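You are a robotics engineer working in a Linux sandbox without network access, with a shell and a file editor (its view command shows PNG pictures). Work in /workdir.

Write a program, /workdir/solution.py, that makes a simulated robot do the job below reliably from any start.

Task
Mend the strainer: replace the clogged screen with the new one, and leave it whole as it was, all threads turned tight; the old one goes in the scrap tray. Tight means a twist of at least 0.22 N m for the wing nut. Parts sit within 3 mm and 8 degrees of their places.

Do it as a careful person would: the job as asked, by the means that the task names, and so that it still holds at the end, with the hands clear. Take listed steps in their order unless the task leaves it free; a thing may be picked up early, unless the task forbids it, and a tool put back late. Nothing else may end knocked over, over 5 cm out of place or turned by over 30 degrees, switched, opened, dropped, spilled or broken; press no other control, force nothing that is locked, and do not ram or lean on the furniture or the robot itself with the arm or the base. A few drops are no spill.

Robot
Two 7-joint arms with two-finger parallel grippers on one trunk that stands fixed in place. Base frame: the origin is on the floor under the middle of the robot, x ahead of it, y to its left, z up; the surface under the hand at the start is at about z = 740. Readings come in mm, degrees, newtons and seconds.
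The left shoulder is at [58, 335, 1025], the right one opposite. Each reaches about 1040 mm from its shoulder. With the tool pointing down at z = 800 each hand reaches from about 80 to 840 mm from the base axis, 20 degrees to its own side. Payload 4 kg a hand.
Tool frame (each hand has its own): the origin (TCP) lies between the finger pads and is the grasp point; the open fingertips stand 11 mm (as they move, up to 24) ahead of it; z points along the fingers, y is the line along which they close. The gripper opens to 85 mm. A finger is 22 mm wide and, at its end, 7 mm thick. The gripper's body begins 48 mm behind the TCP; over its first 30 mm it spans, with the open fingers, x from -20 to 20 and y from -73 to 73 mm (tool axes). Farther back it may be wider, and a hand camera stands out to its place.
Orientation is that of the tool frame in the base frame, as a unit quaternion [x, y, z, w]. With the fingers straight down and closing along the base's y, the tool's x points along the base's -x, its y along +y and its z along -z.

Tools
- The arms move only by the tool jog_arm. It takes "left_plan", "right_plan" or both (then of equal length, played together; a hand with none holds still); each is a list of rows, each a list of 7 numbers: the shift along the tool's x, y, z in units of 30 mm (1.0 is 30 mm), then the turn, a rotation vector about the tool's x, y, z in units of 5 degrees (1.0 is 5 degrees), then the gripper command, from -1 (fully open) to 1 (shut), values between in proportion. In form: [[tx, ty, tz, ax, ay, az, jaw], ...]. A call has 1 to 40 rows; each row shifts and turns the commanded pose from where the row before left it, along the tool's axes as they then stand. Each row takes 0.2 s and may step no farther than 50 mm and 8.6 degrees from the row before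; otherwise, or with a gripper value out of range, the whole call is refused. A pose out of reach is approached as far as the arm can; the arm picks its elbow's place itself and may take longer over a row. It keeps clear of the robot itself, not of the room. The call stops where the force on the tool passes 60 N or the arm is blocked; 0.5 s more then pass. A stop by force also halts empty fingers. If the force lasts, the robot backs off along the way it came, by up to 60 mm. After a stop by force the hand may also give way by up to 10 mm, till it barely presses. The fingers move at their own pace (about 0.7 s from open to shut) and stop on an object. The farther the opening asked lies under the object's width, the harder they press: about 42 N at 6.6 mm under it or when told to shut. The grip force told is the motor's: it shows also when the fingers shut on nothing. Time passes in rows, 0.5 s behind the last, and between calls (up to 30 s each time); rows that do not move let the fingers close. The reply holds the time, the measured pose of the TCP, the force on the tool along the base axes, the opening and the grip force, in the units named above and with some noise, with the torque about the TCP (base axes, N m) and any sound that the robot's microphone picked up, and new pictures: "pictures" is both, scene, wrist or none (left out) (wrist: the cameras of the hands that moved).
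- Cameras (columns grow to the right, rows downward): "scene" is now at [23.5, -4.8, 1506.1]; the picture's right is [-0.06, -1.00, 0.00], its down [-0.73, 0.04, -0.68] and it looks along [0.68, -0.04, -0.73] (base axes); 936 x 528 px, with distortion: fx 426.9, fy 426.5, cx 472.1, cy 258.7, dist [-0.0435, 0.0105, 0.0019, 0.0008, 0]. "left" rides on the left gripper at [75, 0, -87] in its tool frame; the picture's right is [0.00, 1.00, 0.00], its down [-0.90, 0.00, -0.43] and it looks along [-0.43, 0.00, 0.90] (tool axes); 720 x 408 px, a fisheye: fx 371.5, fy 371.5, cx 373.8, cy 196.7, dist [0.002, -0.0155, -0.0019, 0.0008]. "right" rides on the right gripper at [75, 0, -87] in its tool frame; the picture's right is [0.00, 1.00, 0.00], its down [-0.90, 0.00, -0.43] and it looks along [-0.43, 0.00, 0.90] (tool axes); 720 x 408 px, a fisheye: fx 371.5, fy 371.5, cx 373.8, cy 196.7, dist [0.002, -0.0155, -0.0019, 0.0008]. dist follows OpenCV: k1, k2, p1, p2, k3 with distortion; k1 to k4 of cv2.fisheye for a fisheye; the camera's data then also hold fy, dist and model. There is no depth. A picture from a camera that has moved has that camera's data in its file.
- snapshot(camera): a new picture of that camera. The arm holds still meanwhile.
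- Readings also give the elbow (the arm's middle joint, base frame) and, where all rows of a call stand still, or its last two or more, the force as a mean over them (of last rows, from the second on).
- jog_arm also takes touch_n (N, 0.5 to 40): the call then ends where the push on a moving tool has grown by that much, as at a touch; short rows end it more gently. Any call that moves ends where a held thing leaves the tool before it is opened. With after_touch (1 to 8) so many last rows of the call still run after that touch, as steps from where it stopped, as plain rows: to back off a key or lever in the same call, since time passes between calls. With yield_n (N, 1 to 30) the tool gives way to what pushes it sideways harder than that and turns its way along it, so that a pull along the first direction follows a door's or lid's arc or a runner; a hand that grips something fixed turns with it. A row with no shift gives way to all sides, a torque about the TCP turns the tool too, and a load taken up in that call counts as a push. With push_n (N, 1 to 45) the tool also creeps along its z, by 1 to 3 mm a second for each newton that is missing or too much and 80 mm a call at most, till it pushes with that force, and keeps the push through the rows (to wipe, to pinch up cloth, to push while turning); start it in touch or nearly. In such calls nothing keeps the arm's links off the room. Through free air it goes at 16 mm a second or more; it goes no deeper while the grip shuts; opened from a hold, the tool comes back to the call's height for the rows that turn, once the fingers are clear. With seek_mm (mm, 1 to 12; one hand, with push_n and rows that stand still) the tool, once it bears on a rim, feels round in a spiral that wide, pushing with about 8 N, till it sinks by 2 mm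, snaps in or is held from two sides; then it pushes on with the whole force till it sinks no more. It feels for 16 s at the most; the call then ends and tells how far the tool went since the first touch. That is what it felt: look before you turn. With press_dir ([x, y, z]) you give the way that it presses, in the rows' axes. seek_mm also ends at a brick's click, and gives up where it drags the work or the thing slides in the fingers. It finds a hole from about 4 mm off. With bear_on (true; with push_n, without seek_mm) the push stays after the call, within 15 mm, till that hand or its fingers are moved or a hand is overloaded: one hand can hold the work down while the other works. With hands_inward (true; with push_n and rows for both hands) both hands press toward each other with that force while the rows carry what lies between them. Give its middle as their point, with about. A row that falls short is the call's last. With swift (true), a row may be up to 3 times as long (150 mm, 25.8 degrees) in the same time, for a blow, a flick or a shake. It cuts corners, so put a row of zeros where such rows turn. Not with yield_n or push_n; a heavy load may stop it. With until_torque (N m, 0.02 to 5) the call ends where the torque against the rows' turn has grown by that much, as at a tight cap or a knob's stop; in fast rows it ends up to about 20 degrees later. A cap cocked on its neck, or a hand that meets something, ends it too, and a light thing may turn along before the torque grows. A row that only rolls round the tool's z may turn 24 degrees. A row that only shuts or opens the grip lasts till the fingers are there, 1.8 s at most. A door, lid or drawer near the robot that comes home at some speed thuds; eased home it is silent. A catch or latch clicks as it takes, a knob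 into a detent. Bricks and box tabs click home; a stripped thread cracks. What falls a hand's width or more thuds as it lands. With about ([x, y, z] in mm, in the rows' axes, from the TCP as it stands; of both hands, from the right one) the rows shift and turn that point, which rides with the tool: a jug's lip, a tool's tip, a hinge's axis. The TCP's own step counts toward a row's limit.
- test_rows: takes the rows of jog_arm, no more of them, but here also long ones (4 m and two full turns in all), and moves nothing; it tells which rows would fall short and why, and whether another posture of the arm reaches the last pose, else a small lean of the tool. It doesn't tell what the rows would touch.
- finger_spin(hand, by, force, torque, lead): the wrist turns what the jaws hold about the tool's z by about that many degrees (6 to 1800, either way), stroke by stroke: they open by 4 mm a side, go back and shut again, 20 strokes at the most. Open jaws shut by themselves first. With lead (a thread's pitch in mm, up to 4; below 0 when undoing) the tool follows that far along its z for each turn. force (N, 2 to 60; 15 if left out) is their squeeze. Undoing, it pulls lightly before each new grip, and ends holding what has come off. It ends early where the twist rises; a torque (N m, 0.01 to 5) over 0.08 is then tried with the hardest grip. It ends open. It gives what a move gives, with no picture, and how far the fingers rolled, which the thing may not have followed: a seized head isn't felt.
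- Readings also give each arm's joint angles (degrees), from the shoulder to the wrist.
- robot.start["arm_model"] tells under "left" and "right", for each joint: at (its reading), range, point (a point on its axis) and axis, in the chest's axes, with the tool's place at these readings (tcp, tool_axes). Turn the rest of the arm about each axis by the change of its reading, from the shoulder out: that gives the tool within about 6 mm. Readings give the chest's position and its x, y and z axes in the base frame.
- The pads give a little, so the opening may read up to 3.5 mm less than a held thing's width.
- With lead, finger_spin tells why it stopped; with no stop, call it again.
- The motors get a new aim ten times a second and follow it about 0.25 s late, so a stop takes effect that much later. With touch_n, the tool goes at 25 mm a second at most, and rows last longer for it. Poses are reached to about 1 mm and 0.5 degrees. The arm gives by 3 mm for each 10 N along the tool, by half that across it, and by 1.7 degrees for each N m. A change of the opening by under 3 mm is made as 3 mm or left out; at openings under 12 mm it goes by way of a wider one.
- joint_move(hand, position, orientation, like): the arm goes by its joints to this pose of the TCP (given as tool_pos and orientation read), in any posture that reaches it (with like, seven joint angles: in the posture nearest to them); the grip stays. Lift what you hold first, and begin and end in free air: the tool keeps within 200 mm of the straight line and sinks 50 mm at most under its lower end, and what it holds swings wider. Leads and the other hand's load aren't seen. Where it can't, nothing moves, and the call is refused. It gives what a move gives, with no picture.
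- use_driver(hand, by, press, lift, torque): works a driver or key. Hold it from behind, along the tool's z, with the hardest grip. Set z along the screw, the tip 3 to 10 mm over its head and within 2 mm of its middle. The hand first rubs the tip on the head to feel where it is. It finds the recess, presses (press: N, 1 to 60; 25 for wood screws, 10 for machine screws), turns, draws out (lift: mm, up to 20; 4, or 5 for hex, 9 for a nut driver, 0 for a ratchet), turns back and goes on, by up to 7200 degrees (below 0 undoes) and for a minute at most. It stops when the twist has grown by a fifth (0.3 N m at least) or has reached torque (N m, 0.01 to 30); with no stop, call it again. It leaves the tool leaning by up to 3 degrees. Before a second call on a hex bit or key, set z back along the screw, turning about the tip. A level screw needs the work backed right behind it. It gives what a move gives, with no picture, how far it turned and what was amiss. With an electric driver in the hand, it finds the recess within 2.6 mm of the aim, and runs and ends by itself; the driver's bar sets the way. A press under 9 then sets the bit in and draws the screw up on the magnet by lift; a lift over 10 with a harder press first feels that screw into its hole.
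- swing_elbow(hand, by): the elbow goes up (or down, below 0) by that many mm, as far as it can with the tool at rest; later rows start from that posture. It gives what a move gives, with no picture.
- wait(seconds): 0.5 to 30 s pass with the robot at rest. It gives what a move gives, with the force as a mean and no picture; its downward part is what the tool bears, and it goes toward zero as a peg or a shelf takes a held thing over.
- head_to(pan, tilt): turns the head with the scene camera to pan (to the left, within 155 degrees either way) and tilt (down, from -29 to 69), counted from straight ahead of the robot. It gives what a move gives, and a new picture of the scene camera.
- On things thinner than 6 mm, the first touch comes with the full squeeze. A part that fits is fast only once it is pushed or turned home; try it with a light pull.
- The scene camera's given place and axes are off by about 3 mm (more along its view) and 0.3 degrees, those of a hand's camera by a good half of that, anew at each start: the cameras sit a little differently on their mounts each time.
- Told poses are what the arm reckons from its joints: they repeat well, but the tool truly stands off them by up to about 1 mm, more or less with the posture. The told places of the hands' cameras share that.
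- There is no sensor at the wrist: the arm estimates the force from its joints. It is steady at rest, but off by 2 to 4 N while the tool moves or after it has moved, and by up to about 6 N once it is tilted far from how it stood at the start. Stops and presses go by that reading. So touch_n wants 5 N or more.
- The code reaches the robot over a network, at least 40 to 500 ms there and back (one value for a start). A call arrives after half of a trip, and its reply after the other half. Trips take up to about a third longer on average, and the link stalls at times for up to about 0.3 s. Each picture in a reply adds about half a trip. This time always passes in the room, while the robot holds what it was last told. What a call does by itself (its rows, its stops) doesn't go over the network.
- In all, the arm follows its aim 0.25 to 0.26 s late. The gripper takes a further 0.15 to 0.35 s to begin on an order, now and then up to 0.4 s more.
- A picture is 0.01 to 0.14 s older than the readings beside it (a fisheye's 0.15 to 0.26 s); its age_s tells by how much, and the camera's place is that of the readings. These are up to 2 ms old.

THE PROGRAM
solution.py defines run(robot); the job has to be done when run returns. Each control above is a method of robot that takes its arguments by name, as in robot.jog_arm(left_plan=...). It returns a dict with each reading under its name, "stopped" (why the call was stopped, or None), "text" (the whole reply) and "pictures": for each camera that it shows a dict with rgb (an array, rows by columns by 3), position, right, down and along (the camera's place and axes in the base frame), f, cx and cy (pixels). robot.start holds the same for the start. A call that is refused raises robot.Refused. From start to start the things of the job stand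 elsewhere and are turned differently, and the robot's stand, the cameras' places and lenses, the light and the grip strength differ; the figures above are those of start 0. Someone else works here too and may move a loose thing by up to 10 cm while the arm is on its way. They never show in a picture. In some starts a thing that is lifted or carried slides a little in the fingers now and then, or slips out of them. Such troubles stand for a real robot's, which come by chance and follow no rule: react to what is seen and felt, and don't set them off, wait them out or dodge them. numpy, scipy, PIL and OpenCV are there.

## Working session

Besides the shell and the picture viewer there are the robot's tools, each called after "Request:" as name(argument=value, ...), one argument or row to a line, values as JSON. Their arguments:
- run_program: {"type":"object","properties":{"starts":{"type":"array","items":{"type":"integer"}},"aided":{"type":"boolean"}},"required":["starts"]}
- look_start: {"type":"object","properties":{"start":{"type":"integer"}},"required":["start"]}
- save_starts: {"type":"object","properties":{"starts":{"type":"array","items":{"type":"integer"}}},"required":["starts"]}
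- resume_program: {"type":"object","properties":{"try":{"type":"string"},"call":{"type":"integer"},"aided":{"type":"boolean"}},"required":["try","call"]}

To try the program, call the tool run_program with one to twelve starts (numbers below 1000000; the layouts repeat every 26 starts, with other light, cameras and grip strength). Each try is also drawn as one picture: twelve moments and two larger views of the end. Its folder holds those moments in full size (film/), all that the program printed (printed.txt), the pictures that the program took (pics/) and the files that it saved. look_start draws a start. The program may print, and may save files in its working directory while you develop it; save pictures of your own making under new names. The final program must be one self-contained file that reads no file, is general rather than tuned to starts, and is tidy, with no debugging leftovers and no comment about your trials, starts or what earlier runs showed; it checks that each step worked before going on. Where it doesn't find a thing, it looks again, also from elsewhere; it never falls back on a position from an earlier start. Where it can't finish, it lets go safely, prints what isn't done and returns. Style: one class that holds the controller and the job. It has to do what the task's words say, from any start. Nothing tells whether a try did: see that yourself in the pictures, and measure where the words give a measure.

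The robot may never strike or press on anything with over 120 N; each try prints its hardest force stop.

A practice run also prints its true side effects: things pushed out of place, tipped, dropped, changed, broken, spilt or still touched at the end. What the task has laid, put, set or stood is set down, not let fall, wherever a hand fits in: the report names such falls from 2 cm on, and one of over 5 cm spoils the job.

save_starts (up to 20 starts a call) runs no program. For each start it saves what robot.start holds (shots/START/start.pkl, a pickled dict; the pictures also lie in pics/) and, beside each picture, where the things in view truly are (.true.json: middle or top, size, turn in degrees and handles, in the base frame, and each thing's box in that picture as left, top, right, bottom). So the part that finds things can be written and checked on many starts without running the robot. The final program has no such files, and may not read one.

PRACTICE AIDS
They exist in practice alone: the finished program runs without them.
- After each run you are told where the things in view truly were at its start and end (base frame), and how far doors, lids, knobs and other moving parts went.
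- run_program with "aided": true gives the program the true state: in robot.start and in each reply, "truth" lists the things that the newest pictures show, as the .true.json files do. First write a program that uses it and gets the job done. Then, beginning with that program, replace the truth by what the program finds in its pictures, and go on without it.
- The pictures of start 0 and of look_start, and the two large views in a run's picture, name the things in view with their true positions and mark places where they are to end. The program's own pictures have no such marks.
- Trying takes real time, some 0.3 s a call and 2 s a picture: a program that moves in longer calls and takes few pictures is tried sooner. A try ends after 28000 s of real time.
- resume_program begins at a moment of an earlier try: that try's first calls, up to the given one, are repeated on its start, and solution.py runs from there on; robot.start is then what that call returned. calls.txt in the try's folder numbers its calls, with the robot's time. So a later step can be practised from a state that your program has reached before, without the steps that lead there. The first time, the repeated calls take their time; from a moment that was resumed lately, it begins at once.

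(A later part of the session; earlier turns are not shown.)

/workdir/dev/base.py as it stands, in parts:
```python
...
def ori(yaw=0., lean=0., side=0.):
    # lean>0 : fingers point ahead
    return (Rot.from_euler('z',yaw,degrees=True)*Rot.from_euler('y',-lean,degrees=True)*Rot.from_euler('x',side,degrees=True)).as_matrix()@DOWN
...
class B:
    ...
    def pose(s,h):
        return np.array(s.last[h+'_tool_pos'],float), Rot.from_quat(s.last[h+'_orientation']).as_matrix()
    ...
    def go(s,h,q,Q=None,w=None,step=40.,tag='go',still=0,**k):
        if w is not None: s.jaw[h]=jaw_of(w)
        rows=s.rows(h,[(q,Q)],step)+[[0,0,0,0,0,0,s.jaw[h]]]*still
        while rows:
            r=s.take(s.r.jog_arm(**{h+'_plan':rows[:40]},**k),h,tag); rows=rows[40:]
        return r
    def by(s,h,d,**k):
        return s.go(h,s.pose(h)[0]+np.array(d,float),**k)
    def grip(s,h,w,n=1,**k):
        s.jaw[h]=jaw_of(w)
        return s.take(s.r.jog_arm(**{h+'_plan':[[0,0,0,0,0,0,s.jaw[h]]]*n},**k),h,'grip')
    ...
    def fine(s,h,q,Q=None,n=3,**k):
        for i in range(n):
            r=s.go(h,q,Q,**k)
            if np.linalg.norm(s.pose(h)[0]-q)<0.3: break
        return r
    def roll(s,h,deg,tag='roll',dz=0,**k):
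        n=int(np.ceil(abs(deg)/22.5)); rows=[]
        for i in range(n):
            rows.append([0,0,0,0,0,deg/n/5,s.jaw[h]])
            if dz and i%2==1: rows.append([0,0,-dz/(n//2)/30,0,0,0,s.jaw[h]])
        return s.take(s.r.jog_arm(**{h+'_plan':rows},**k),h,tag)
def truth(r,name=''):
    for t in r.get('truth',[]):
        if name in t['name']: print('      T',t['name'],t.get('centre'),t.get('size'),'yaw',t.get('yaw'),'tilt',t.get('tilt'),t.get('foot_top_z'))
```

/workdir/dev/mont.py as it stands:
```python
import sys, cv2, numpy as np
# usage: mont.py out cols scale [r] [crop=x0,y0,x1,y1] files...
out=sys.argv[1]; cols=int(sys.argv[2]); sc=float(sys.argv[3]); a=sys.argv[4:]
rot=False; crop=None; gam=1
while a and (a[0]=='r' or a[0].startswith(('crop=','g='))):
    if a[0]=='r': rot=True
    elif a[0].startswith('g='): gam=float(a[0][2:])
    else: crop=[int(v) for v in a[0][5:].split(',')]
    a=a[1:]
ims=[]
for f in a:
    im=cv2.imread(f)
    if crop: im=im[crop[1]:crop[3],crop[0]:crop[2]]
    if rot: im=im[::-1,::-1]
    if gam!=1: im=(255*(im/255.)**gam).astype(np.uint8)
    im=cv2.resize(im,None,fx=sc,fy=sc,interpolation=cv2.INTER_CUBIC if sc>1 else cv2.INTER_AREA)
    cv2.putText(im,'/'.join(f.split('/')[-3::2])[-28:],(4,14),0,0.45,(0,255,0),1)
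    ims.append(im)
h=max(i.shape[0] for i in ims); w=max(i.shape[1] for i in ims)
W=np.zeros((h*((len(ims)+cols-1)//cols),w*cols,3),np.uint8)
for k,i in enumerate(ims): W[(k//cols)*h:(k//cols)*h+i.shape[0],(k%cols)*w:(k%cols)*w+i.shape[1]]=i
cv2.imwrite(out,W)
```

```bash
cd /workdir; cut -c1-230 runs/006_start2/printed.txt | head -24;  grep -A1 pull runs/006_start2/printed.txt | cut -c1-130 | grep -v '^--'
```

```text
[go] t=1.2 right p=[ 420.3 -300.5 1129.7] z=[ 0.  0. -1.] yaw=0.1 F=[0.9, -0.1, 0.6] T=[0.0, 0.31, 0.11] w=85.0 gf=0.1 J=[-37.3, 11.1, -51.5, 83.1, 8.5, 89.8, 166.4] 
[go] t=4.8 left p=[ 550.1   65.8 1029.8] z=[-0.  0. -1.] yaw=-63.1 F=[-1.4, 1.3, 0.9] T=[-0.11, -0.22, 0.21] w=54.2 gf=0.1 J=[3.3, 67.9, -109.5, 58.2, 79.7, 117.6, 175.2] 
     ['left hand out of reach, approached as far as the arm can: row 9 (row 9: joint 6, 7 at its end (1 is at the shoulder); short by 15.0 mm and 4.0 degrees)']
[go] t=5.6 left p=[ 550.8   65.  1027.9] z=[ 0.01  0.   -1.  ] yaw=-63.6 F=[-2.6, 0.6, 1.7] T=[-0.03, -0.32, 0.03] w=54.2 gf=0.1 J=[3.2, 68.0, -109.4, 58.9, 80.0, 117.1, 175.4] 
     ['left hand out of reach, approached as far as the arm can: row 1 (row 1: joint 6, 7 at its end (1 is at the shoulder); short by 30.0 mm and 6.0 degrees)']
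[go] t=6.5 left p=[ 551.3   65.  1024.9] z=[ 0.01 -0.01 -1.  ] yaw=-64.0 F=[-1.4, -0.8, 2.1] T=[0.2, -0.26, 0.18] w=54.2 gf=0.0 J=[2.9, 68.8, -110.7, 59.6, 80.9, 117.3, 175.4] 
     ['left hand out of reach, approached as far as the arm can: row 1 (row 1: joint 6, 7 at its end (1 is at the shoulder); short by 30.0 mm and 6.0 degrees)']
[go] t=7.3 left p=[ 551.    64.6 1022.9] z=[ 0.01 -0.01 -1.  ] yaw=-64.0 F=[-1.0, -0.2, 1.7] T=[0.07, -0.08, 0.1] w=54.2 gf=0.1 J=[2.9, 69.0, -110.5, 59.8, 80.8, 117.1, 175.2] 
     ['left hand out of reach, approached as far as the arm can: row 1 (row 1: joint 6, 7 at its end (1 is at the shoulder); short by 29.0 mm and 6.0 degrees)']
[grip] t=9.0 left p=[ 550.9   64.5 1022.5] z=[ 0.01 -0.01 -1.  ] yaw=-64.3 F=[-0.9, 0.0, 1.2] T=[0.1, -0.05, 0.02] w=0.0 gf=26.6 J=[2.9, 69.0, -110.4, 59.9, 80.8, 117.0, 175.5] 
[roll] t=12.9 left p=[ 550.9   64.1 1022.8] z=[ 0.01 -0.01 -1.  ] yaw=115.7 F=[0.2, -0.7, 0.8] T=[0.23, -0.1, -0.14] w=0.0 gf=26.8 J=[37.7, 35.5, 19.1, 62.0, -11.3, 83.5, 43.5] 
[pull] t=14.3 left p=[ 551.8   64.5 1026.9] z=[ 0.01 -0.01 -1.  ] yaw=115.5 F=[0.6, 0.2, 0.4] T=[-0.1, -0.02, -0.17] w=0.0 gf=26.6 J=[37.5, 35.5, 19.0, 61.2, -11.2, 84.2, 43.6] 
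      T wing nut [630.0, 52.0, 914.0] [44.0, 19.0, 24.0] yaw -90.0 tilt 0 [902.0, 926.0]
      T wing nut [630.0, -72.0, 914.0] [44.0, 19.0, 24.0] yaw -90.0 tilt 0 [902.0, 926.0]
FREE?
[go] t=15.4 left p=[ 551.7   64.4 1022.3] z=[ 0.01 -0.01 -1.  ] yaw=115.5 F=[-0.5, 0.2, 1.9] T=[0.04, -0.28, 0.12] w=0.0 gf=26.7 J=[37.5, 35.7, 18.9, 61.9, -11.2, 83.5, 43.7] 
[grip] t=17.1 left p=[ 551.3   64.6 1023.2] z=[ 0.01 -0.01 -1.  ] yaw=115.5 F=[0.5, 1.1, 1.4] T=[-0.16, 0.1, 0.16] w=53.9 gf=0.1 J=[37.5, 35.5, 18.9, 62.0, -11.1, 83.5, 43.6] 
[roll] t=20.2 left p=[ 551.2   64.3 1023.5] z=[ 0.01 -0.01 -1.  ] yaw=-64.3 F=[0.3, -0.3, 1.9] T=[0.02, 0.15, 0.06] w=53.9 gf=0.0 J=[2.8, 69.2, -111.1, 60.0, 81.1, 117.2, 175.4] 
[go] t=21.1 left p=[ 551.3   64.6 1021.9] z=[ 0.01 -0.01 -1.  ] yaw=-64.6 F=[-0.2, -0.5, 1.7] T=[0.15, 0.03, 0.05] w=53.9 gf=0.0 J=[2.8, 69.2, -110.7, 60.2, 81.1, 117.0, 175.6] 
     ['left hand out of reach, approached as far as the arm can: row 1 (row 1: joint 6, 7 at its end (1 is at the shoulder); short by 30.0 mm and 6.0 degrees)']
[grip] t=22.5 left p=[ 551.3   64.5 1021.8] z=[ 0.01 -0.01 -1.  ] yaw=-64.6 F=[-0.2, -0.5, 1.7] T=[0.15, 0.02, 0.05] w=0.0 gf=24.3 J=[2.8, 69.2, -110.7, 60.2, 81.1, 117.0, 175.6] 
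[roll] t=26.4 left p=[ 551.1   64.2 1022. ] z=[ 0.01 -0.01 -1.  ] yaw=115.5 F=[0.4, 0.0, 1.6] T=[0.01, 0.21, 0.06] w=0.0 gf=23.8 J=[37.6, 35.5, 18.8, 62.2, -11.0, 83.2, 43.6] 
[pull] t=27.9 left p=[ 551.2   64.4 1026.4] z=[ 0.01 -0.01 -1.  ] yaw=115.4 F=[0.0, 0.3, 1.5] T=[0.02, -0.06, -0.05] w=0.0 gf=23.9 J=[37.5, 35.4, 18.7, 61.5, -10.9, 83.9, 43.6] 
      T wing nut [630.0, 52.0, 914.0] [44.0, 19.0, 24.0] yaw -90.0 tilt 0 [902.0, 926.0]
[pull] t=14.3 left p=[ 551.8   64.5 1026.9] z=[ 0.01 -0.01 -1.  ] yaw=115.5 F=[0.6, 0.2, 0.4] T=[-0.1, -0.02, -0.17] w=0.0 gf=26.6
      T wing nut [630.0, 52.0, 914.0] [44.0, 19.0, 24.0] yaw -90.0 tilt 0 [902.0, 926.0]
[pull] t=27.9 left p=[ 551.2   64.4 1026.4] z=[ 0.01 -0.01 -1.  ] yaw=115.4 F=[0.0, 0.3, 1.5] T=[0.02, -0.06, -0.05] w=0.0 gf=23.9
      T wing nut [630.0, 52.0, 914.0] [44.0, 19.0, 24.0] yaw -90.0 tilt 0 [902.0, 926.0]
[pull] t=41.7 left p=[ 551.8   64.6 1024.8] z=[ 0.01 -0.01 -1.  ] yaw=115.3 F=[0.5, 0.1, 2.5] T=[-0.02, -0.11, 0.1] w=0.0 gf=26.3 
      T wing nut [630.0, 52.0, 914.0] [44.0, 19.0, 24.0] yaw -90.0 tilt 0 [902.0, 926.0]
[pull] t=55.6 left p=[ 551.4   64.4 1024.3] z=[ 0.01 -0.01 -1.  ] yaw=115.3 F=[0.1, -0.3, 1.7] T=[0.17, 0.26, 0.01] w=0.0 gf=24.8 
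      T wing nut [630.0, 52.0, 914.0] [44.0, 19.0, 24.0] yaw -90.0 tilt 0 [902.0, 926.0]
[pull] t=69.2 left p=[ 551.8   64.2 1024. ] z=[ 0.01 -0.01 -1.  ] yaw=114.9 F=[0.2, 0.3, 1.3] T=[0.1, -0.06, -0.05] w=0.0 gf=27.0 
      T wing nut [630.0, 52.0, 914.0] [44.0, 19.0, 24.0] yaw -90.0 tilt 0 [902.0, 926.0]
[pull] t=82.9 left p=[ 551.2   63.8 1022.7] z=[ 0.02 -0.01 -1.  ] yaw=115.0 F=[1.1, -0.7, 0.1] T=[0.23, 0.11, 0.11] w=0.0 gf=24.2 
      T wing nut [630.0, 52.0, 914.0] [44.0, 19.0, 24.0] yaw -90.0 tilt 0 [902.0, 926.0]
[pull] t=96.6 left p=[ 551.4   63.8 1021.3] z=[ 0.02 -0.01 -1.  ] yaw=114.9 F=[1.9, -0.3, 0.9] T=[0.35, 0.3, 0.15] w=0.0 gf=27.0 J
      T wing nut [630.0, 52.0, 914.0] [44.0, 19.0, 24.0] yaw -90.0 tilt 0 [902.0, 926.0]
[pull] t=110.4 left p=[ 551.7   63.4 1020.3] z=[ 0.03 -0.01 -1.  ] yaw=114.5 F=[-0.4, -0.2, 1.7] T=[0.17, -0.1, 0.19] w=0.0 gf=27.
      T wing nut [630.0, 52.0, 914.0] [44.0, 19.0, 24.0] yaw -90.0 tilt 0 [902.0, 926.0]
[pull] t=124.3 left p=[ 551.5   63.4 1019.3] z=[ 0.02 -0.01 -1.  ] yaw=114.5 F=[1.5, 1.1, 0.1] T=[0.01, 0.23, -0.07] w=0.0 gf=17.6
      T wing nut [630.0, 52.0, 914.0] [44.0, 19.0, 24.0] yaw -90.0 tilt 0 [902.0, 926.0]
[pull] t=138.0 left p=[ 551.9   63.1 1018.4] z=[ 0.03 -0.01 -1.  ] yaw=114.2 F=[0.1, -0.6, 0.3] T=[0.09, 0.03, 0.13] w=0.0 gf=18.1
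      T wing nut [630.0, 52.0, 914.0] [44.0, 19.0, 24.0] yaw -90.0 tilt 0 [902.0, 926.0]
[pull] t=152.4 left p=[ 551.5   63.3 1017.4] z=[ 0.03 -0.02 -1.  ] yaw=114.2 F=[1.1, 0.7, 0.1] T=[0.08, 0.08, 0.19] w=0.0 gf=24.6 
      T wing nut [630.0, 52.0, 914.0] [44.0, 19.0, 24.0] yaw -90.0 tilt 0 [902.0, 926.0]
[pull] t=166.6 left p=[ 551.8   63.4 1016.8] z=[ 0.03 -0.02 -1.  ] yaw=114.0 F=[0.4, 1.8, 1.5] T=[0.02, 0.03, 0.11] w=0.0 gf=26.3 
      T wing nut [630.0, 52.0, 914.0] [44.0, 19.0, 24.0] yaw -90.0 tilt 0 [902.0, 926.0]
[pull] t=180.7 left p=[ 551.9   63.4 1015.9] z=[ 0.03 -0.02 -1.  ] yaw=113.9 F=[1.0, -1.0, 2.5] T=[0.12, 0.2, -0.02] w=0.0 gf=26.4
      T wing nut [630.0, 52.0, 914.0] [44.0, 19.0, 24.0] yaw -90.0 tilt 0 [902.0, 926.0]
[pull] t=194.6 left p=[ 552.1   62.9 1015. ] z=[ 0.03 -0.01 -1.  ] yaw=113.7 F=[0.7, 0.9, 1.3] T=[-0.21, 0.12, 0.07] w=0.0 gf=26.6
      T wing nut [630.0, 52.0, 914.0] [44.0, 19.0, 24.0] yaw -90.0 tilt 0 [902.0, 926.0]
[pull] t=208.3 left p=[ 552.    63.3 1014.4] z=[ 0.03 -0.01 -1.  ] yaw=113.5 F=[0.5, 0.3, 0.3] T=[0.14, -0.11, 0.16] w=0.0 gf=25.1
      T wing nut [630.0, 52.0, 914.0] [44.0, 19.0, 24.0] yaw -90.0 tilt 0 [902.0, 926.0]
[pull] t=222.2 left p=[ 552.1   62.7 1013.5] z=[ 0.03 -0.01 -1.  ] yaw=113.5 F=[-0.1, 0.4, -0.3] T=[0.0, 0.07, 0.16] w=0.0 gf=23.7
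      T wing nut [630.0, 52.0, 914.0] [44.0, 19.0, 24.0] yaw -90.0 tilt 0 [902.0, 926.0]
```

```bash
cd /workdir; cat > dev/e3.py <<'EOF'
def run(robot):
    b=B(robot); h='left'
    b.go('right',[420,-300,1130],ori())
    b.go(h,[630,52,980],ori(90),w=54)
    b.fine(h,[630,52,929],ori(90))
    for i in range(16):
        b.grip(h,0)
        b.roll(h,-180,dz=0.6)
        r=b.by(h,[0,0,4],still=3,tag='pull')
        truth(b.r.snapshot(camera=h),'nut')
        if r[h+'_wrist_force'][2]>-3: print('FREE?'); break
        b.by(h,[0,0,-4])
        b.grip(h,54)
        b.roll(h,180)
        b.go(h,[630,52,929],ori(90))
EOF
cat dev/base.py dev/e3.py > solution.py
```

```text
(no output)
```

Request:
run_program(
  starts=[2],
  aided=true,
)

```text
start 2: the program ran to its end; ended at 70 s after 41 calls; force stops 0; side effects: strainer nut a is still touched; picture: runs/007_start2/film.png
truly, at the start (base frame, mm): new screen middle [509.0, 27.0, 783.0], turned -159.0 degrees; strainer housing middle [630.0, -10.0, 847.0], turned -90.0 degrees; wing nut middle [630.0, 52.0, 914.0], turned -90.0 degrees; wing nut middle [630.0, -72.0, 914.0], turned -90.0 degrees; scrap tray top [680.0, -270.0, 744.0], turned -90.0 degrees
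truly, at the end (base frame, mm): new screen middle [509.0, 27.0, 783.0], turned -159.0 degrees; strainer housing middle [630.0, -10.0, 847.0], turned -90.0 degrees; wing nut middle [630.0, 52.0, 918.0], turned 88.0 degrees; wing nut middle [630.0, -72.0, 914.0], turned -90.0 degrees; scrap tray top [680.0, -270.0, 744.0], turned -90.0 degrees; scrap tray middle [680.0, -270.0, 757.0], turned -90.0 degrees
.6, 0.5] T=[-0.1, 0.08, -0.03] w=53.9 gf=0.0 J=[43.2, 55.2, 49.1, 51.0, -38.7, 86.6, -97.5] 
[roll] t=47.7 left p=[629.3  51.2 929.6] z=[-0.  0. -1.] yaw=89.9 F=[2.4, -0.2, 2.0] T=[0.08, 0.29, -0.1] w=53.9 gf=0.0 J=[9.7, 58.4, -51.0, 48.0, 41.4, 87.4, 45.1] 
[go] t=48.6 left p=[630.5  52.4 927.8] z=[-0. -0. -1.] yaw=90.2 F=[0.7, 0.5, 2.2] T=[0.03, -0.03, -0.02] w=53.9 gf=0.0 J=[9.7, 58.5, -50.9, 47.8, 41.4, 87.4, 45.0] 
[grip] t=50.0 left p=[630.   52.5 928.6] z=[-0.01 -0.   -1.  ] yaw=90.2 F=[-1.5, 1.1, 1.6] T=[-0.06, -0.04, 0.05] w=18.9 gf=32.8 J=[9.7, 58.5, -50.9, 47.8, 41.3, 87.5, 45.1] 
[roll] t=54.0 left p=[630.2  51.8 929.2] z=[ 0.  0. -1.] yaw=-89.6 F=[1.3, 0.9, -0.3] T=[0.01, 0.24, -0.05] w=18.9 gf=32.4 J=[45.7, 57.6, 58.4, 51.0, -46.0, 89.5, -94.5] 
[pull] t=55.5 left p=[630.2  51.7 929.2] z=[ 0.  0. -1.] yaw=-89.6 F=[1.7, 0.6, -10.3] T=[-0.02, 0.21, -0.03] w=18.9 gf=33.0 J=[45.7, 57.6, 58.3, 51.1, -46.0, 89.4, -94.5] 
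      T wing nut [630.0, 52.0, 917.0] [44.0, 19.0, 24.0] yaw -91.0 tilt 0 [905.0, 929.0]
      T wing nut [630.0, -72.0, 914.0] [44.0, 19.0, 24.0] yaw -90.0 tilt 0 [902.0, 926.0]
[go] t=56.6 left p=[630.2  51.8 929.2] z=[ 0. -0. -1.] yaw=-89.6 F=[0.0, 1.0, -0.3] T=[0.04, 0.28, -0.02] w=18.9 gf=32.8 J=[45.7, 57.5, 58.3, 51.1, -45.9, 89.4, -94.5] 
[grip] t=58.3 left p=[630.2  51.7 929.4] z=[ 0. -0. -1.] yaw=-89.7 F=[1.5, 0.6, 0.2] T=[0.03, 0.21, -0.05] w=53.9 gf=0.1 J=[45.7, 57.5, 58.3, 51.1, -45.9, 89.4, -94.5] 
[roll] t=61.6 left p=[630.2  51.9 928.4] z=[-0. -0. -1.] yaw=90.2 F=[0.4, -0.2, 0.1] T=[-0.09, 0.01, -0.04] w=53.9 gf=0.1 J=[8.1, 60.6, -58.6, 47.9, 47.9, 89.5, 42.4] 
[go] t=62.4 left p=[630.1  52.7 929.8] z=[ 0. -0. -1.] yaw=90.2 F=[1.5, -0.3, 1.0] T=[0.01, 0.15, 0.06] w=53.9 gf=0.1 J=[8.0, 60.4, -58.6, 48.1, 47.8, 89.5, 42.4] 
[grip] t=63.9 left p=[630.   52.7 929.9] z=[ 0. -0. -1.] yaw=90.2 F=[0.7, -0.4, 1.0] T=[0.05, 0.21, 0.01] w=18.9 gf=32.6 J=[8.0, 60.4, -58.6, 48.1, 47.8, 89.5, 42.4] 
[roll] t=67.8 left p=[630.   51.8 930.5] z=[ 0.01 -0.01 -1.  ] yaw=-90.1 F=[0.0, -2.5, 3.9] T=[0.09, -0.13, -0.14] w=18.9 gf=32.5 J=[46.9, 58.6, 63.0, 51.7, -49.9, 90.7, -92.4] 
[pull] t=69.3 left p=[630.   51.8 930.5] z=[ 0.01 -0.   -1.  ] yaw=-90.1 F=[1.1, -3.4, -1.5] T=[0.04, -0.22, -0.14] w=18.9 gf=32.4 J=[46.9, 58.6, 63.0, 51.8, -49.8, 90.6, -92.4] 
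      T wing nut [630.0, 52.0, 918.0] [44.0, 19.0, 24.0] yaw 88.0 tilt 0 [906.0, 930.0]
      T wing nut [630.0, -72.0, 914.0] [44.0, 19.0, 24.0] yaw -90.0 tilt 0 [902.0, 926.0]
FREE?
```

```bash
cd /workdir; cut -c1-200 runs/007_start2/printed.txt | head -16;  grep -A1 pull runs/007_start2/printed.txt | cut -c1-130 | grep -v '^--'
```

```text
[go] t=1.2 right p=[ 420.4 -300.5 1129.5] z=[ 0.  0. -1.] yaw=-0.0 F=[0.4, -0.2, 0.6] T=[-0.07, 0.28, 0.09] w=85.0 gf=0.1 J=[-37.3, 11.1, -51.4, 83.1, 8.5, 89.8, 166.4] 
[go] t=4.3 left p=[630.   52.5 980.7] z=[-0.  0. -1.] yaw=90.2 F=[-0.2, 0.8, 1.1] T=[-0.03, 0.0, 0.13] w=54.2 gf=0.1 J=[30.7, 49.8, 14.8, 41.9, -11.2, 89.6, 68.9] 
[go] t=5.3 left p=[630.1  51.3 928.2] z=[ 0. -0. -1.] yaw=90.2 F=[-1.3, -0.3, 1.8] T=[0.01, -0.19, 0.04] w=54.2 gf=0.0 J=[31.1, 50.5, 13.9, 50.2, -11.1, 80.2, 69.7] 
[go] t=6.2 left p=[629.8  52.3 929.6] z=[ 0.  0. -1.] yaw=89.7 F=[-0.8, -1.5, 0.2] T=[0.11, -0.12, -0.02] w=54.2 gf=0.0 J=[31.3, 50.4, 14.0, 50.1, -10.7, 80.4, 69.9] 
[go] t=7.0 left p=[629.8  52.1 929.4] z=[ 0. -0. -1.] yaw=89.8 F=[-0.6, -1.7, 0.7] T=[0.19, -0.04, 0.03] w=54.2 gf=0.1 J=[31.3, 50.3, 14.0, 50.2, -10.8, 80.2, 69.8] 
[grip] t=8.7 left p=[629.9  51.8 929.4] z=[ 0. -0. -1.] yaw=90.1 F=[0.5, -1.8, 2.0] T=[0.38, 0.33, -0.12] w=18.9 gf=32.8 J=[31.1, 50.6, 14.0, 49.8, -10.9, 80.7, 69.5] 
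[roll] t=13.2 left p=[629.8  52.7 930. ] z=[ 0.  0. -1.] yaw=-89.8 F=[0.1, 2.6, 3.0] T=[-0.07, -0.04, -0.1] w=18.9 gf=33.0 J=[43.9, 55.7, 51.5, 51.0, -40.3, 87.3, -96.5] 
[pull] t=14.6 left p=[629.8  52.6 930. ] z=[ 0.  0. -1.] yaw=-89.8 F=[0.6, 3.1, -4.8] T=[-0.04, -0.12, 0.0] w=18.9 gf=32.6 J=[44.0, 55.7, 51.5, 51.0, -40.2, 87.3, -96.6] 
      T wing nut [630.0, 52.0, 915.0] [44.0, 19.0, 24.0] yaw 90.0 tilt 0 [903.0, 927.0]
      T wing nut [630.0, -72.0, 914.0] [44.0, 19.0, 24.0] yaw -90.0 tilt 0 [902.0, 926.0]
[go] t=15.7 left p=[629.8  52.6 930. ] z=[ 0.  0. -1.] yaw=-89.8 F=[-0.4, 3.6, 0.5] T=[0.01, -0.05, -0.01] w=18.9 gf=33.1 J=[44.0, 55.7, 51.5, 51.0, -40.2, 87.2, -96.6] 
[grip] t=17.1 left p=[629.9  51.9 929.2] z=[-0.  0. -1.] yaw=-90.0 F=[-1.0, -0.2, 1.8] T=[-0.04, -0.01, -0.04] w=53.9 gf=0.0 J=[43.7, 55.9, 51.3, 50.5, -40.3, 87.6, -96.7] 
[roll] t=20.4 left p=[629.8  51.9 929.4] z=[ 0. -0. -1.] yaw=89.8 F=[-0.4, 0.2, 0.9] T=[0.06, 0.03, 0.0] w=53.9 gf=0.0 J=[9.1, 58.8, -53.3, 48.4, 43.5, 87.7, 44.1] 
[go] t=21.3 left p=[630.3  51.9 929. ] z=[-0.01  0.   -1.  ] yaw=90.0 F=[-0.5, -0.5, 0.1] T=[0.15, -0.3, 0.04] w=53.9 gf=0.1 J=[9.4, 59.2, -53.2, 47.4, 43.3, 88.4, 44.5] 
[grip] t=22.7 left p=[630.2  52.1 928.7] z=[-0.01  0.   -1.  ] yaw=90.0 F=[-1.0, 0.0, 0.1] T=[0.14, -0.35, 0.04] w=18.9 gf=32.7 J=[9.3, 59.3, -53.2, 47.5, 43.3, 88.4, 44.5] 
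[roll] t=26.7 left p=[630.   52.4 929.3] z=[-0. -0. -1.] yaw=-89.7 F=[1.1, 0.6, 0.4] T=[0.2, 0.24, 0.05] w=18.9 gf=32.5 J=[45.0, 57.1, 56.5, 50.9, -44.7, 89.1, -94.9] 
[pull] t=14.6 left p=[629.8  52.6 930. ] z=[ 0.  0. -1.] yaw=-89.8 F=[0.6, 3.1, -4.8] T=[-0.04, -0.12, 0.0] w=18.9 gf=32.6 J=[44.0
      T wing nut [630.0, 52.0, 915.0] [44.0, 19.0, 24.0] yaw 90.0 tilt 0 [903.0, 927.0]
[pull] t=28.2 left p=[630.   52.4 929.3] z=[-0. -0. -1.] yaw=-89.8 F=[1.9, -0.6, -9.7] T=[0.18, 0.23, 0.03] w=18.9 gf=32.9 J=[45.0
      T wing nut [630.0, 52.0, 916.0] [44.0, 19.0, 24.0] yaw -90.0 tilt 0 [904.0, 928.0]
[pull] t=41.8 left p=[630.2  52.7 929.9] z=[-0.  0. -1.] yaw=-89.5 F=[1.8, 2.4, -3.2] T=[0.01, -0.12, 0.02] w=18.9 gf=33.2 J=[43.2
      T wing nut [630.0, 52.0, 916.0] [44.0, 19.0, 24.0] yaw 89.0 tilt 0 [904.0, 928.0]
[pull] t=55.5 left p=[630.2  51.7 929.2] z=[ 0.  0. -1.] yaw=-89.6 F=[1.7, 0.6, -10.3] T=[-0.02, 0.21, -0.03] w=18.9 gf=33.0 J=[45
      T wing nut [630.0, 52.0, 917.0] [44.0, 19.0, 24.0] yaw -91.0 tilt 0 [905.0, 929.0]
[pull] t=69.3 left p=[630.   51.8 930.5] z=[ 0.01 -0.   -1.  ] yaw=-90.1 F=[1.1, -3.4, -1.5] T=[0.04, -0.22, -0.14] w=18.9 gf=32.4
      T wing nut [630.0, 52.0, 918.0] [44.0, 19.0, 24.0] yaw 88.0 tilt 0 [906.0, 930.0]
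```

```bash
cd /workdir; grep -m1 "stopped in row" runs/005_start2/printed.txt | cut -c170-; cat > dev/e3.py <<'EOF'
def run(robot):
    b=B(robot); h='left'
    b.by(h,[0,0,-4])
    for i in range(24):
        b.grip(h,54)
        b.roll(h,180)
        b.go(h,[630,52,930+0.75*i],ori(90))
        b.grip(h,0)
        b.roll(h,-180,dz=0.75)
        z=b.pose(h)[0][2]
        r=b.by(h,[0,0,4],still=1,tag='pull')
        truth(b.r.snapshot(camera=h),'nut')
        if b.pose(h)[0][2]-z>2: print('FREE?'); break
        b.by(h,[0,0,-4])
    for i in range(4):
        b.by(h,[0,0,4],step=2,tag='pull')
        truth(b.r.snapshot(camera=h),'nut')
EOF
cat dev/base.py dev/e3.py > solution.py; tail -1 runs/007_start2/calls.txt
```

```text
=stopped in row 15 (left hand): the force on the tool changed by as much as was asked; the commanded pose now lies on the row's line, as far along as the tool got
41 69.4 s snapshot
```

Request:
resume_program(
  try="runs/007_start2",
  call=41,
  aided=true,
)

```text
start 2: the program ran to its end; ended at 183 s after 72 calls; force stops 0; side effects: strainer nut a is still touched; picture: runs/008_start2/film.png
truly, at the start (base frame, mm): new screen middle [509.0, 27.0, 783.0], turned -159.0 degrees; strainer housing middle [630.0, -10.0, 847.0], turned -90.0 degrees; wing nut middle [630.0, 52.0, 914.0], turned -90.0 degrees; wing nut middle [630.0, -72.0, 914.0], turned -90.0 degrees; scrap tray top [680.0, -270.0, 744.0], turned -90.0 degrees
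truly, at the end (base frame, mm): new screen middle [509.0, 27.0, 783.0], turned -159.0 degrees; strainer housing middle [630.0, -10.0, 847.0], turned -90.0 degrees; wing nut middle [630.0, 52.0, 942.0], turned 77.0 degrees; wing nut middle [630.0, -72.0, 914.0], turned -90.0 degrees; scrap tray top [680.0, -270.0, 744.0], turned -90.0 degrees; scrap tray middle [680.0, -270.0, 757.0], turned -90.0 degrees
 J=[46.2, 58.5, 62.2, 50.2, -49.1, 91.7, -93.2] 
[roll] t=169.7 left p=[630.2  51.7 934.9] z=[ 0. -0. -1.] yaw=89.8 F=[0.9, 1.3, 1.3] T=[-0.12, 0.05, -0.1] w=54.2 gf=0.1 J=[8.0, 60.5, -59.8, 47.7, 48.8, 90.3, 42.5] 
[go] t=170.5 left p=[629.4  52.1 935.8] z=[-0.01 -0.   -1.  ] yaw=90.0 F=[-0.1, 1.3, 0.9] T=[0.05, -0.06, -0.01] w=54.2 gf=0.0 J=[8.2, 60.6, -59.7, 46.9, 48.5, 91.0, 42.7] 
[grip] t=172.0 left p=[630.1  51.8 935.5] z=[-0.01 -0.   -1.  ] yaw=90.0 F=[3.0, 1.1, 0.5] T=[-0.06, -0.07, -0.06] w=18.5 gf=32.9 J=[8.2, 60.6, -59.7, 46.9, 48.5, 90.9, 42.7] 
[roll] t=175.9 left p=[629.9  51.7 935.9] z=[-0. -0. -1.] yaw=-89.8 F=[2.0, 1.5, 2.0] T=[-0.08, 0.11, -0.05] w=18.5 gf=32.6 J=[46.0, 58.5, 62.0, 49.7, -48.9, 92.1, -93.8] 
[pull] t=177.0 left p=[629.6  51.6 940.4] z=[-0. -0. -1.] yaw=-89.8 F=[0.2, 1.6, -0.2] T=[-0.17, 0.04, 0.08] w=18.5 gf=32.8 J=[45.8, 58.2, 61.9, 49.2, -48.7, 92.6, -94.0] 
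      T wing nut [630.0, 51.0, 927.0] [44.0, 19.0, 24.0] yaw 77.0 tilt 1 [914.0, 939.0]
      T wing nut [630.0, -72.0, 914.0] [44.0, 19.0, 24.0] yaw -90.0 tilt 0 [902.0, 926.0]
FREE?
[pull] t=178.3 left p=[629.8  51.5 944.3] z=[-0. -0. -1.] yaw=-89.8 F=[0.2, 0.5, -0.7] T=[-0.07, 0.05, 0.04] w=18.5 gf=32.9 J=[45.6, 58.0, 61.9, 48.6, -48.6, 93.1, -94.2] 
      T wing nut [630.0, 51.0, 931.0] [44.0, 19.0, 24.0] yaw 77.0 tilt 1 [919.0, 943.0]
      T wing nut [630.0, -72.0, 914.0] [44.0, 19.0, 24.0] yaw -90.0 tilt 0 [902.0, 926.0]
[pull] t=179.6 left p=[629.6  51.6 948.3] z=[-0. -0. -1.] yaw=-89.8 F=[0.3, -0.5, 0.2] T=[0.15, 0.05, 0.02] w=18.5 gf=33.1 J=[45.5, 57.8, 61.9, 48.1, -48.4, 93.6, -94.5] 
      T wing nut [630.0, 51.0, 935.0] [44.0, 19.0, 24.0] yaw 77.0 tilt 1 [922.0, 947.0]
      T wing nut [630.0, -72.0, 914.0] [44.0, 19.0, 24.0] yaw -90.0 tilt 0 [902.0, 926.0]
[pull] t=180.9 left p=[629.6  52.2 951.6] z=[-0.01 -0.   -1.  ] yaw=-89.8 F=[-0.1, -0.7, 0.0] T=[0.12, 0.06, 0.09] w=18.5 gf=32.7 J=[45.3, 57.6, 61.9, 47.8, -48.3, 94.0, -94.6] 
      T wing nut [630.0, 52.0, 939.0] [44.0, 19.0, 24.0] yaw 77.0 tilt 1 [927.0, 951.0]
      T wing nut [630.0, -72.0, 914.0] [44.0, 19.0, 24.0] yaw -90.0 tilt 0 [902.0, 926.0]
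[pull] t=182.2 left p=[629.4  51.7 956.1] z=[-0. -0. -1.] yaw=-89.8 F=[0.0, 0.5, -0.2] T=[-0.12, -0.11, -0.09] w=18.5 gf=32.2 J=[45.1, 57.4, 61.8, 47.1, -48.2, 94.5, -94.9] 
      T wing nut [630.0, 52.0, 942.0] [44.0, 19.0, 24.0] yaw 77.0 tilt 1 [930.0, 955.0]
      T wing nut [630.0, -72.0, 914.0] [44.0, 19.0, 24.0] yaw -90.0 tilt 0 [902.0, 926.0]
```

```bash
cd /workdir; grep -A1 pull runs/008_start2/printed.txt | cut -c1-130 | grep -v '^--' | head -22; tail -3 runs/008_start2/calls.txt; ls runs/008_start2/pics/*left.png | tail -6; python3 dev/mont.py pics/b.png 3 2.5 r crop=250,130,500,380 $(ls runs/008_start2/pics/*left.png | tail -6)
```

```text
[pull] t=82.1 left p=[629.9  53.  931.2] z=[ 0. -0. -1.] yaw=-89.4 F=[-0.3, 3.4, -3.5] T=[0.16, -0.3, -0.02] w=18.9 gf=32.8 J=[45.
      T wing nut [630.0, 52.0, 918.0] [44.0, 19.0, 24.0] yaw -92.0 tilt 0 [906.0, 930.0]
[pull] t=95.5 left p=[629.9  51.9 931.7] z=[ 0.  0. -1.] yaw=-89.8 F=[0.7, -0.5, -8.5] T=[0.04, -0.11, 0.23] w=18.9 gf=32.7 J=[47.
      T wing nut [630.0, 52.0, 919.0] [44.0, 19.0, 24.0] yaw 86.0 tilt 0 [907.0, 931.0]
[pull] t=108.9 left p=[630.   52.2 932. ] z=[ 0.  0. -1.] yaw=-90.2 F=[1.7, -0.2, -7.4] T=[0.04, 0.11, 0.03] w=18.9 gf=33.1 J=[46.
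      T wing nut [630.0, 52.0, 919.0] [44.0, 19.0, 24.0] yaw -96.0 tilt 0 [907.0, 931.0]
[pull] t=122.3 left p=[630.   52.3 933.3] z=[ 0.  0. -1.] yaw=-89.4 F=[4.7, 1.1, -4.2] T=[0.0, -0.19, -0.12] w=18.9 gf=33.2 J=[46.
      T wing nut [630.0, 52.0, 920.0] [44.0, 19.0, 24.0] yaw 80.0 tilt 0 [908.0, 932.0]
[pull] t=135.6 left p=[629.9  52.2 933.8] z=[ 0. -0. -1.] yaw=-90.0 F=[0.7, 0.1, -6.2] T=[0.13, -0.07, -0.01] w=18.5 gf=32.5 J=[46
      T wing nut [630.0, 52.0, 921.0] [44.0, 19.0, 24.0] yaw -103.0 tilt 0 [909.0, 933.0]
[pull] t=149.4 left p=[629.8  52.6 934. ] z=[ 0.  0. -1.] yaw=-89.7 F=[1.4, 3.6, -6.1] T=[0.09, 0.06, 0.2] w=18.5 gf=32.8 J=[46.3,
      T wing nut [630.0, 52.0, 921.0] [44.0, 19.0, 24.0] yaw 77.0 tilt 0 [909.0, 933.0]
[pull] t=164.0 left p=[629.9  52.6 934.7] z=[-0. -0. -1.] yaw=-89.7 F=[0.2, 3.3, -4.7] T=[-0.05, -0.05, 0.12] w=18.5 gf=33.1 J=[46
      T wing nut [630.0, 52.0, 922.0] [44.0, 19.0, 24.0] yaw -103.0 tilt 0 [910.0, 934.0]
[pull] t=177.0 left p=[629.6  51.6 940.4] z=[-0. -0. -1.] yaw=-89.8 F=[0.2, 1.6, -0.2] T=[-0.17, 0.04, 0.08] w=18.5 gf=32.8 J=[45.
      T wing nut [630.0, 51.0, 927.0] [44.0, 19.0, 24.0] yaw 77.0 tilt 1 [914.0, 939.0]
[pull] t=178.3 left p=[629.8  51.5 944.3] z=[-0. -0. -1.] yaw=-89.8 F=[0.2, 0.5, -0.7] T=[-0.07, 0.05, 0.04] w=18.5 gf=32.9 J=[45.
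      T wing nut [630.0, 51.0, 931.0] [44.0, 19.0, 24.0] yaw 77.0 tilt 1 [919.0, 943.0]
[pull] t=179.6 left p=[629.6  51.6 948.3] z=[-0. -0. -1.] yaw=-89.8 F=[0.3, -0.5, 0.2] T=[0.15, 0.05, 0.02] w=18.5 gf=33.1 J=[45.5
      T wing nut [630.0, 51.0, 935.0] [44.0, 19.0, 24.0] yaw 77.0 tilt 1 [922.0, 947.0]
[pull] t=180.9 left p=[629.6  52.2 951.6] z=[-0.01 -0.   -1.  ] yaw=-89.8 F=[-0.1, -0.7, 0.0] T=[0.12, 0.06, 0.09] w=18.5 gf=32.7 
      T wing nut [630.0, 52.0, 939.0] [44.0, 19.0, 24.0] yaw 77.0 tilt 1 [927.0, 951.0]
111 181.1 s snapshot
112 182.2 s jog_arm
113 182.4 s snapshot
runs/008_start2/pics/121_left.png
runs/008_start2/pics/130_left.png
runs/008_start2/pics/132_left.png
runs/008_start2/pics/134_left.png
runs/008_start2/pics/136_left.png
runs/008_start2/pics/139_left.png
```

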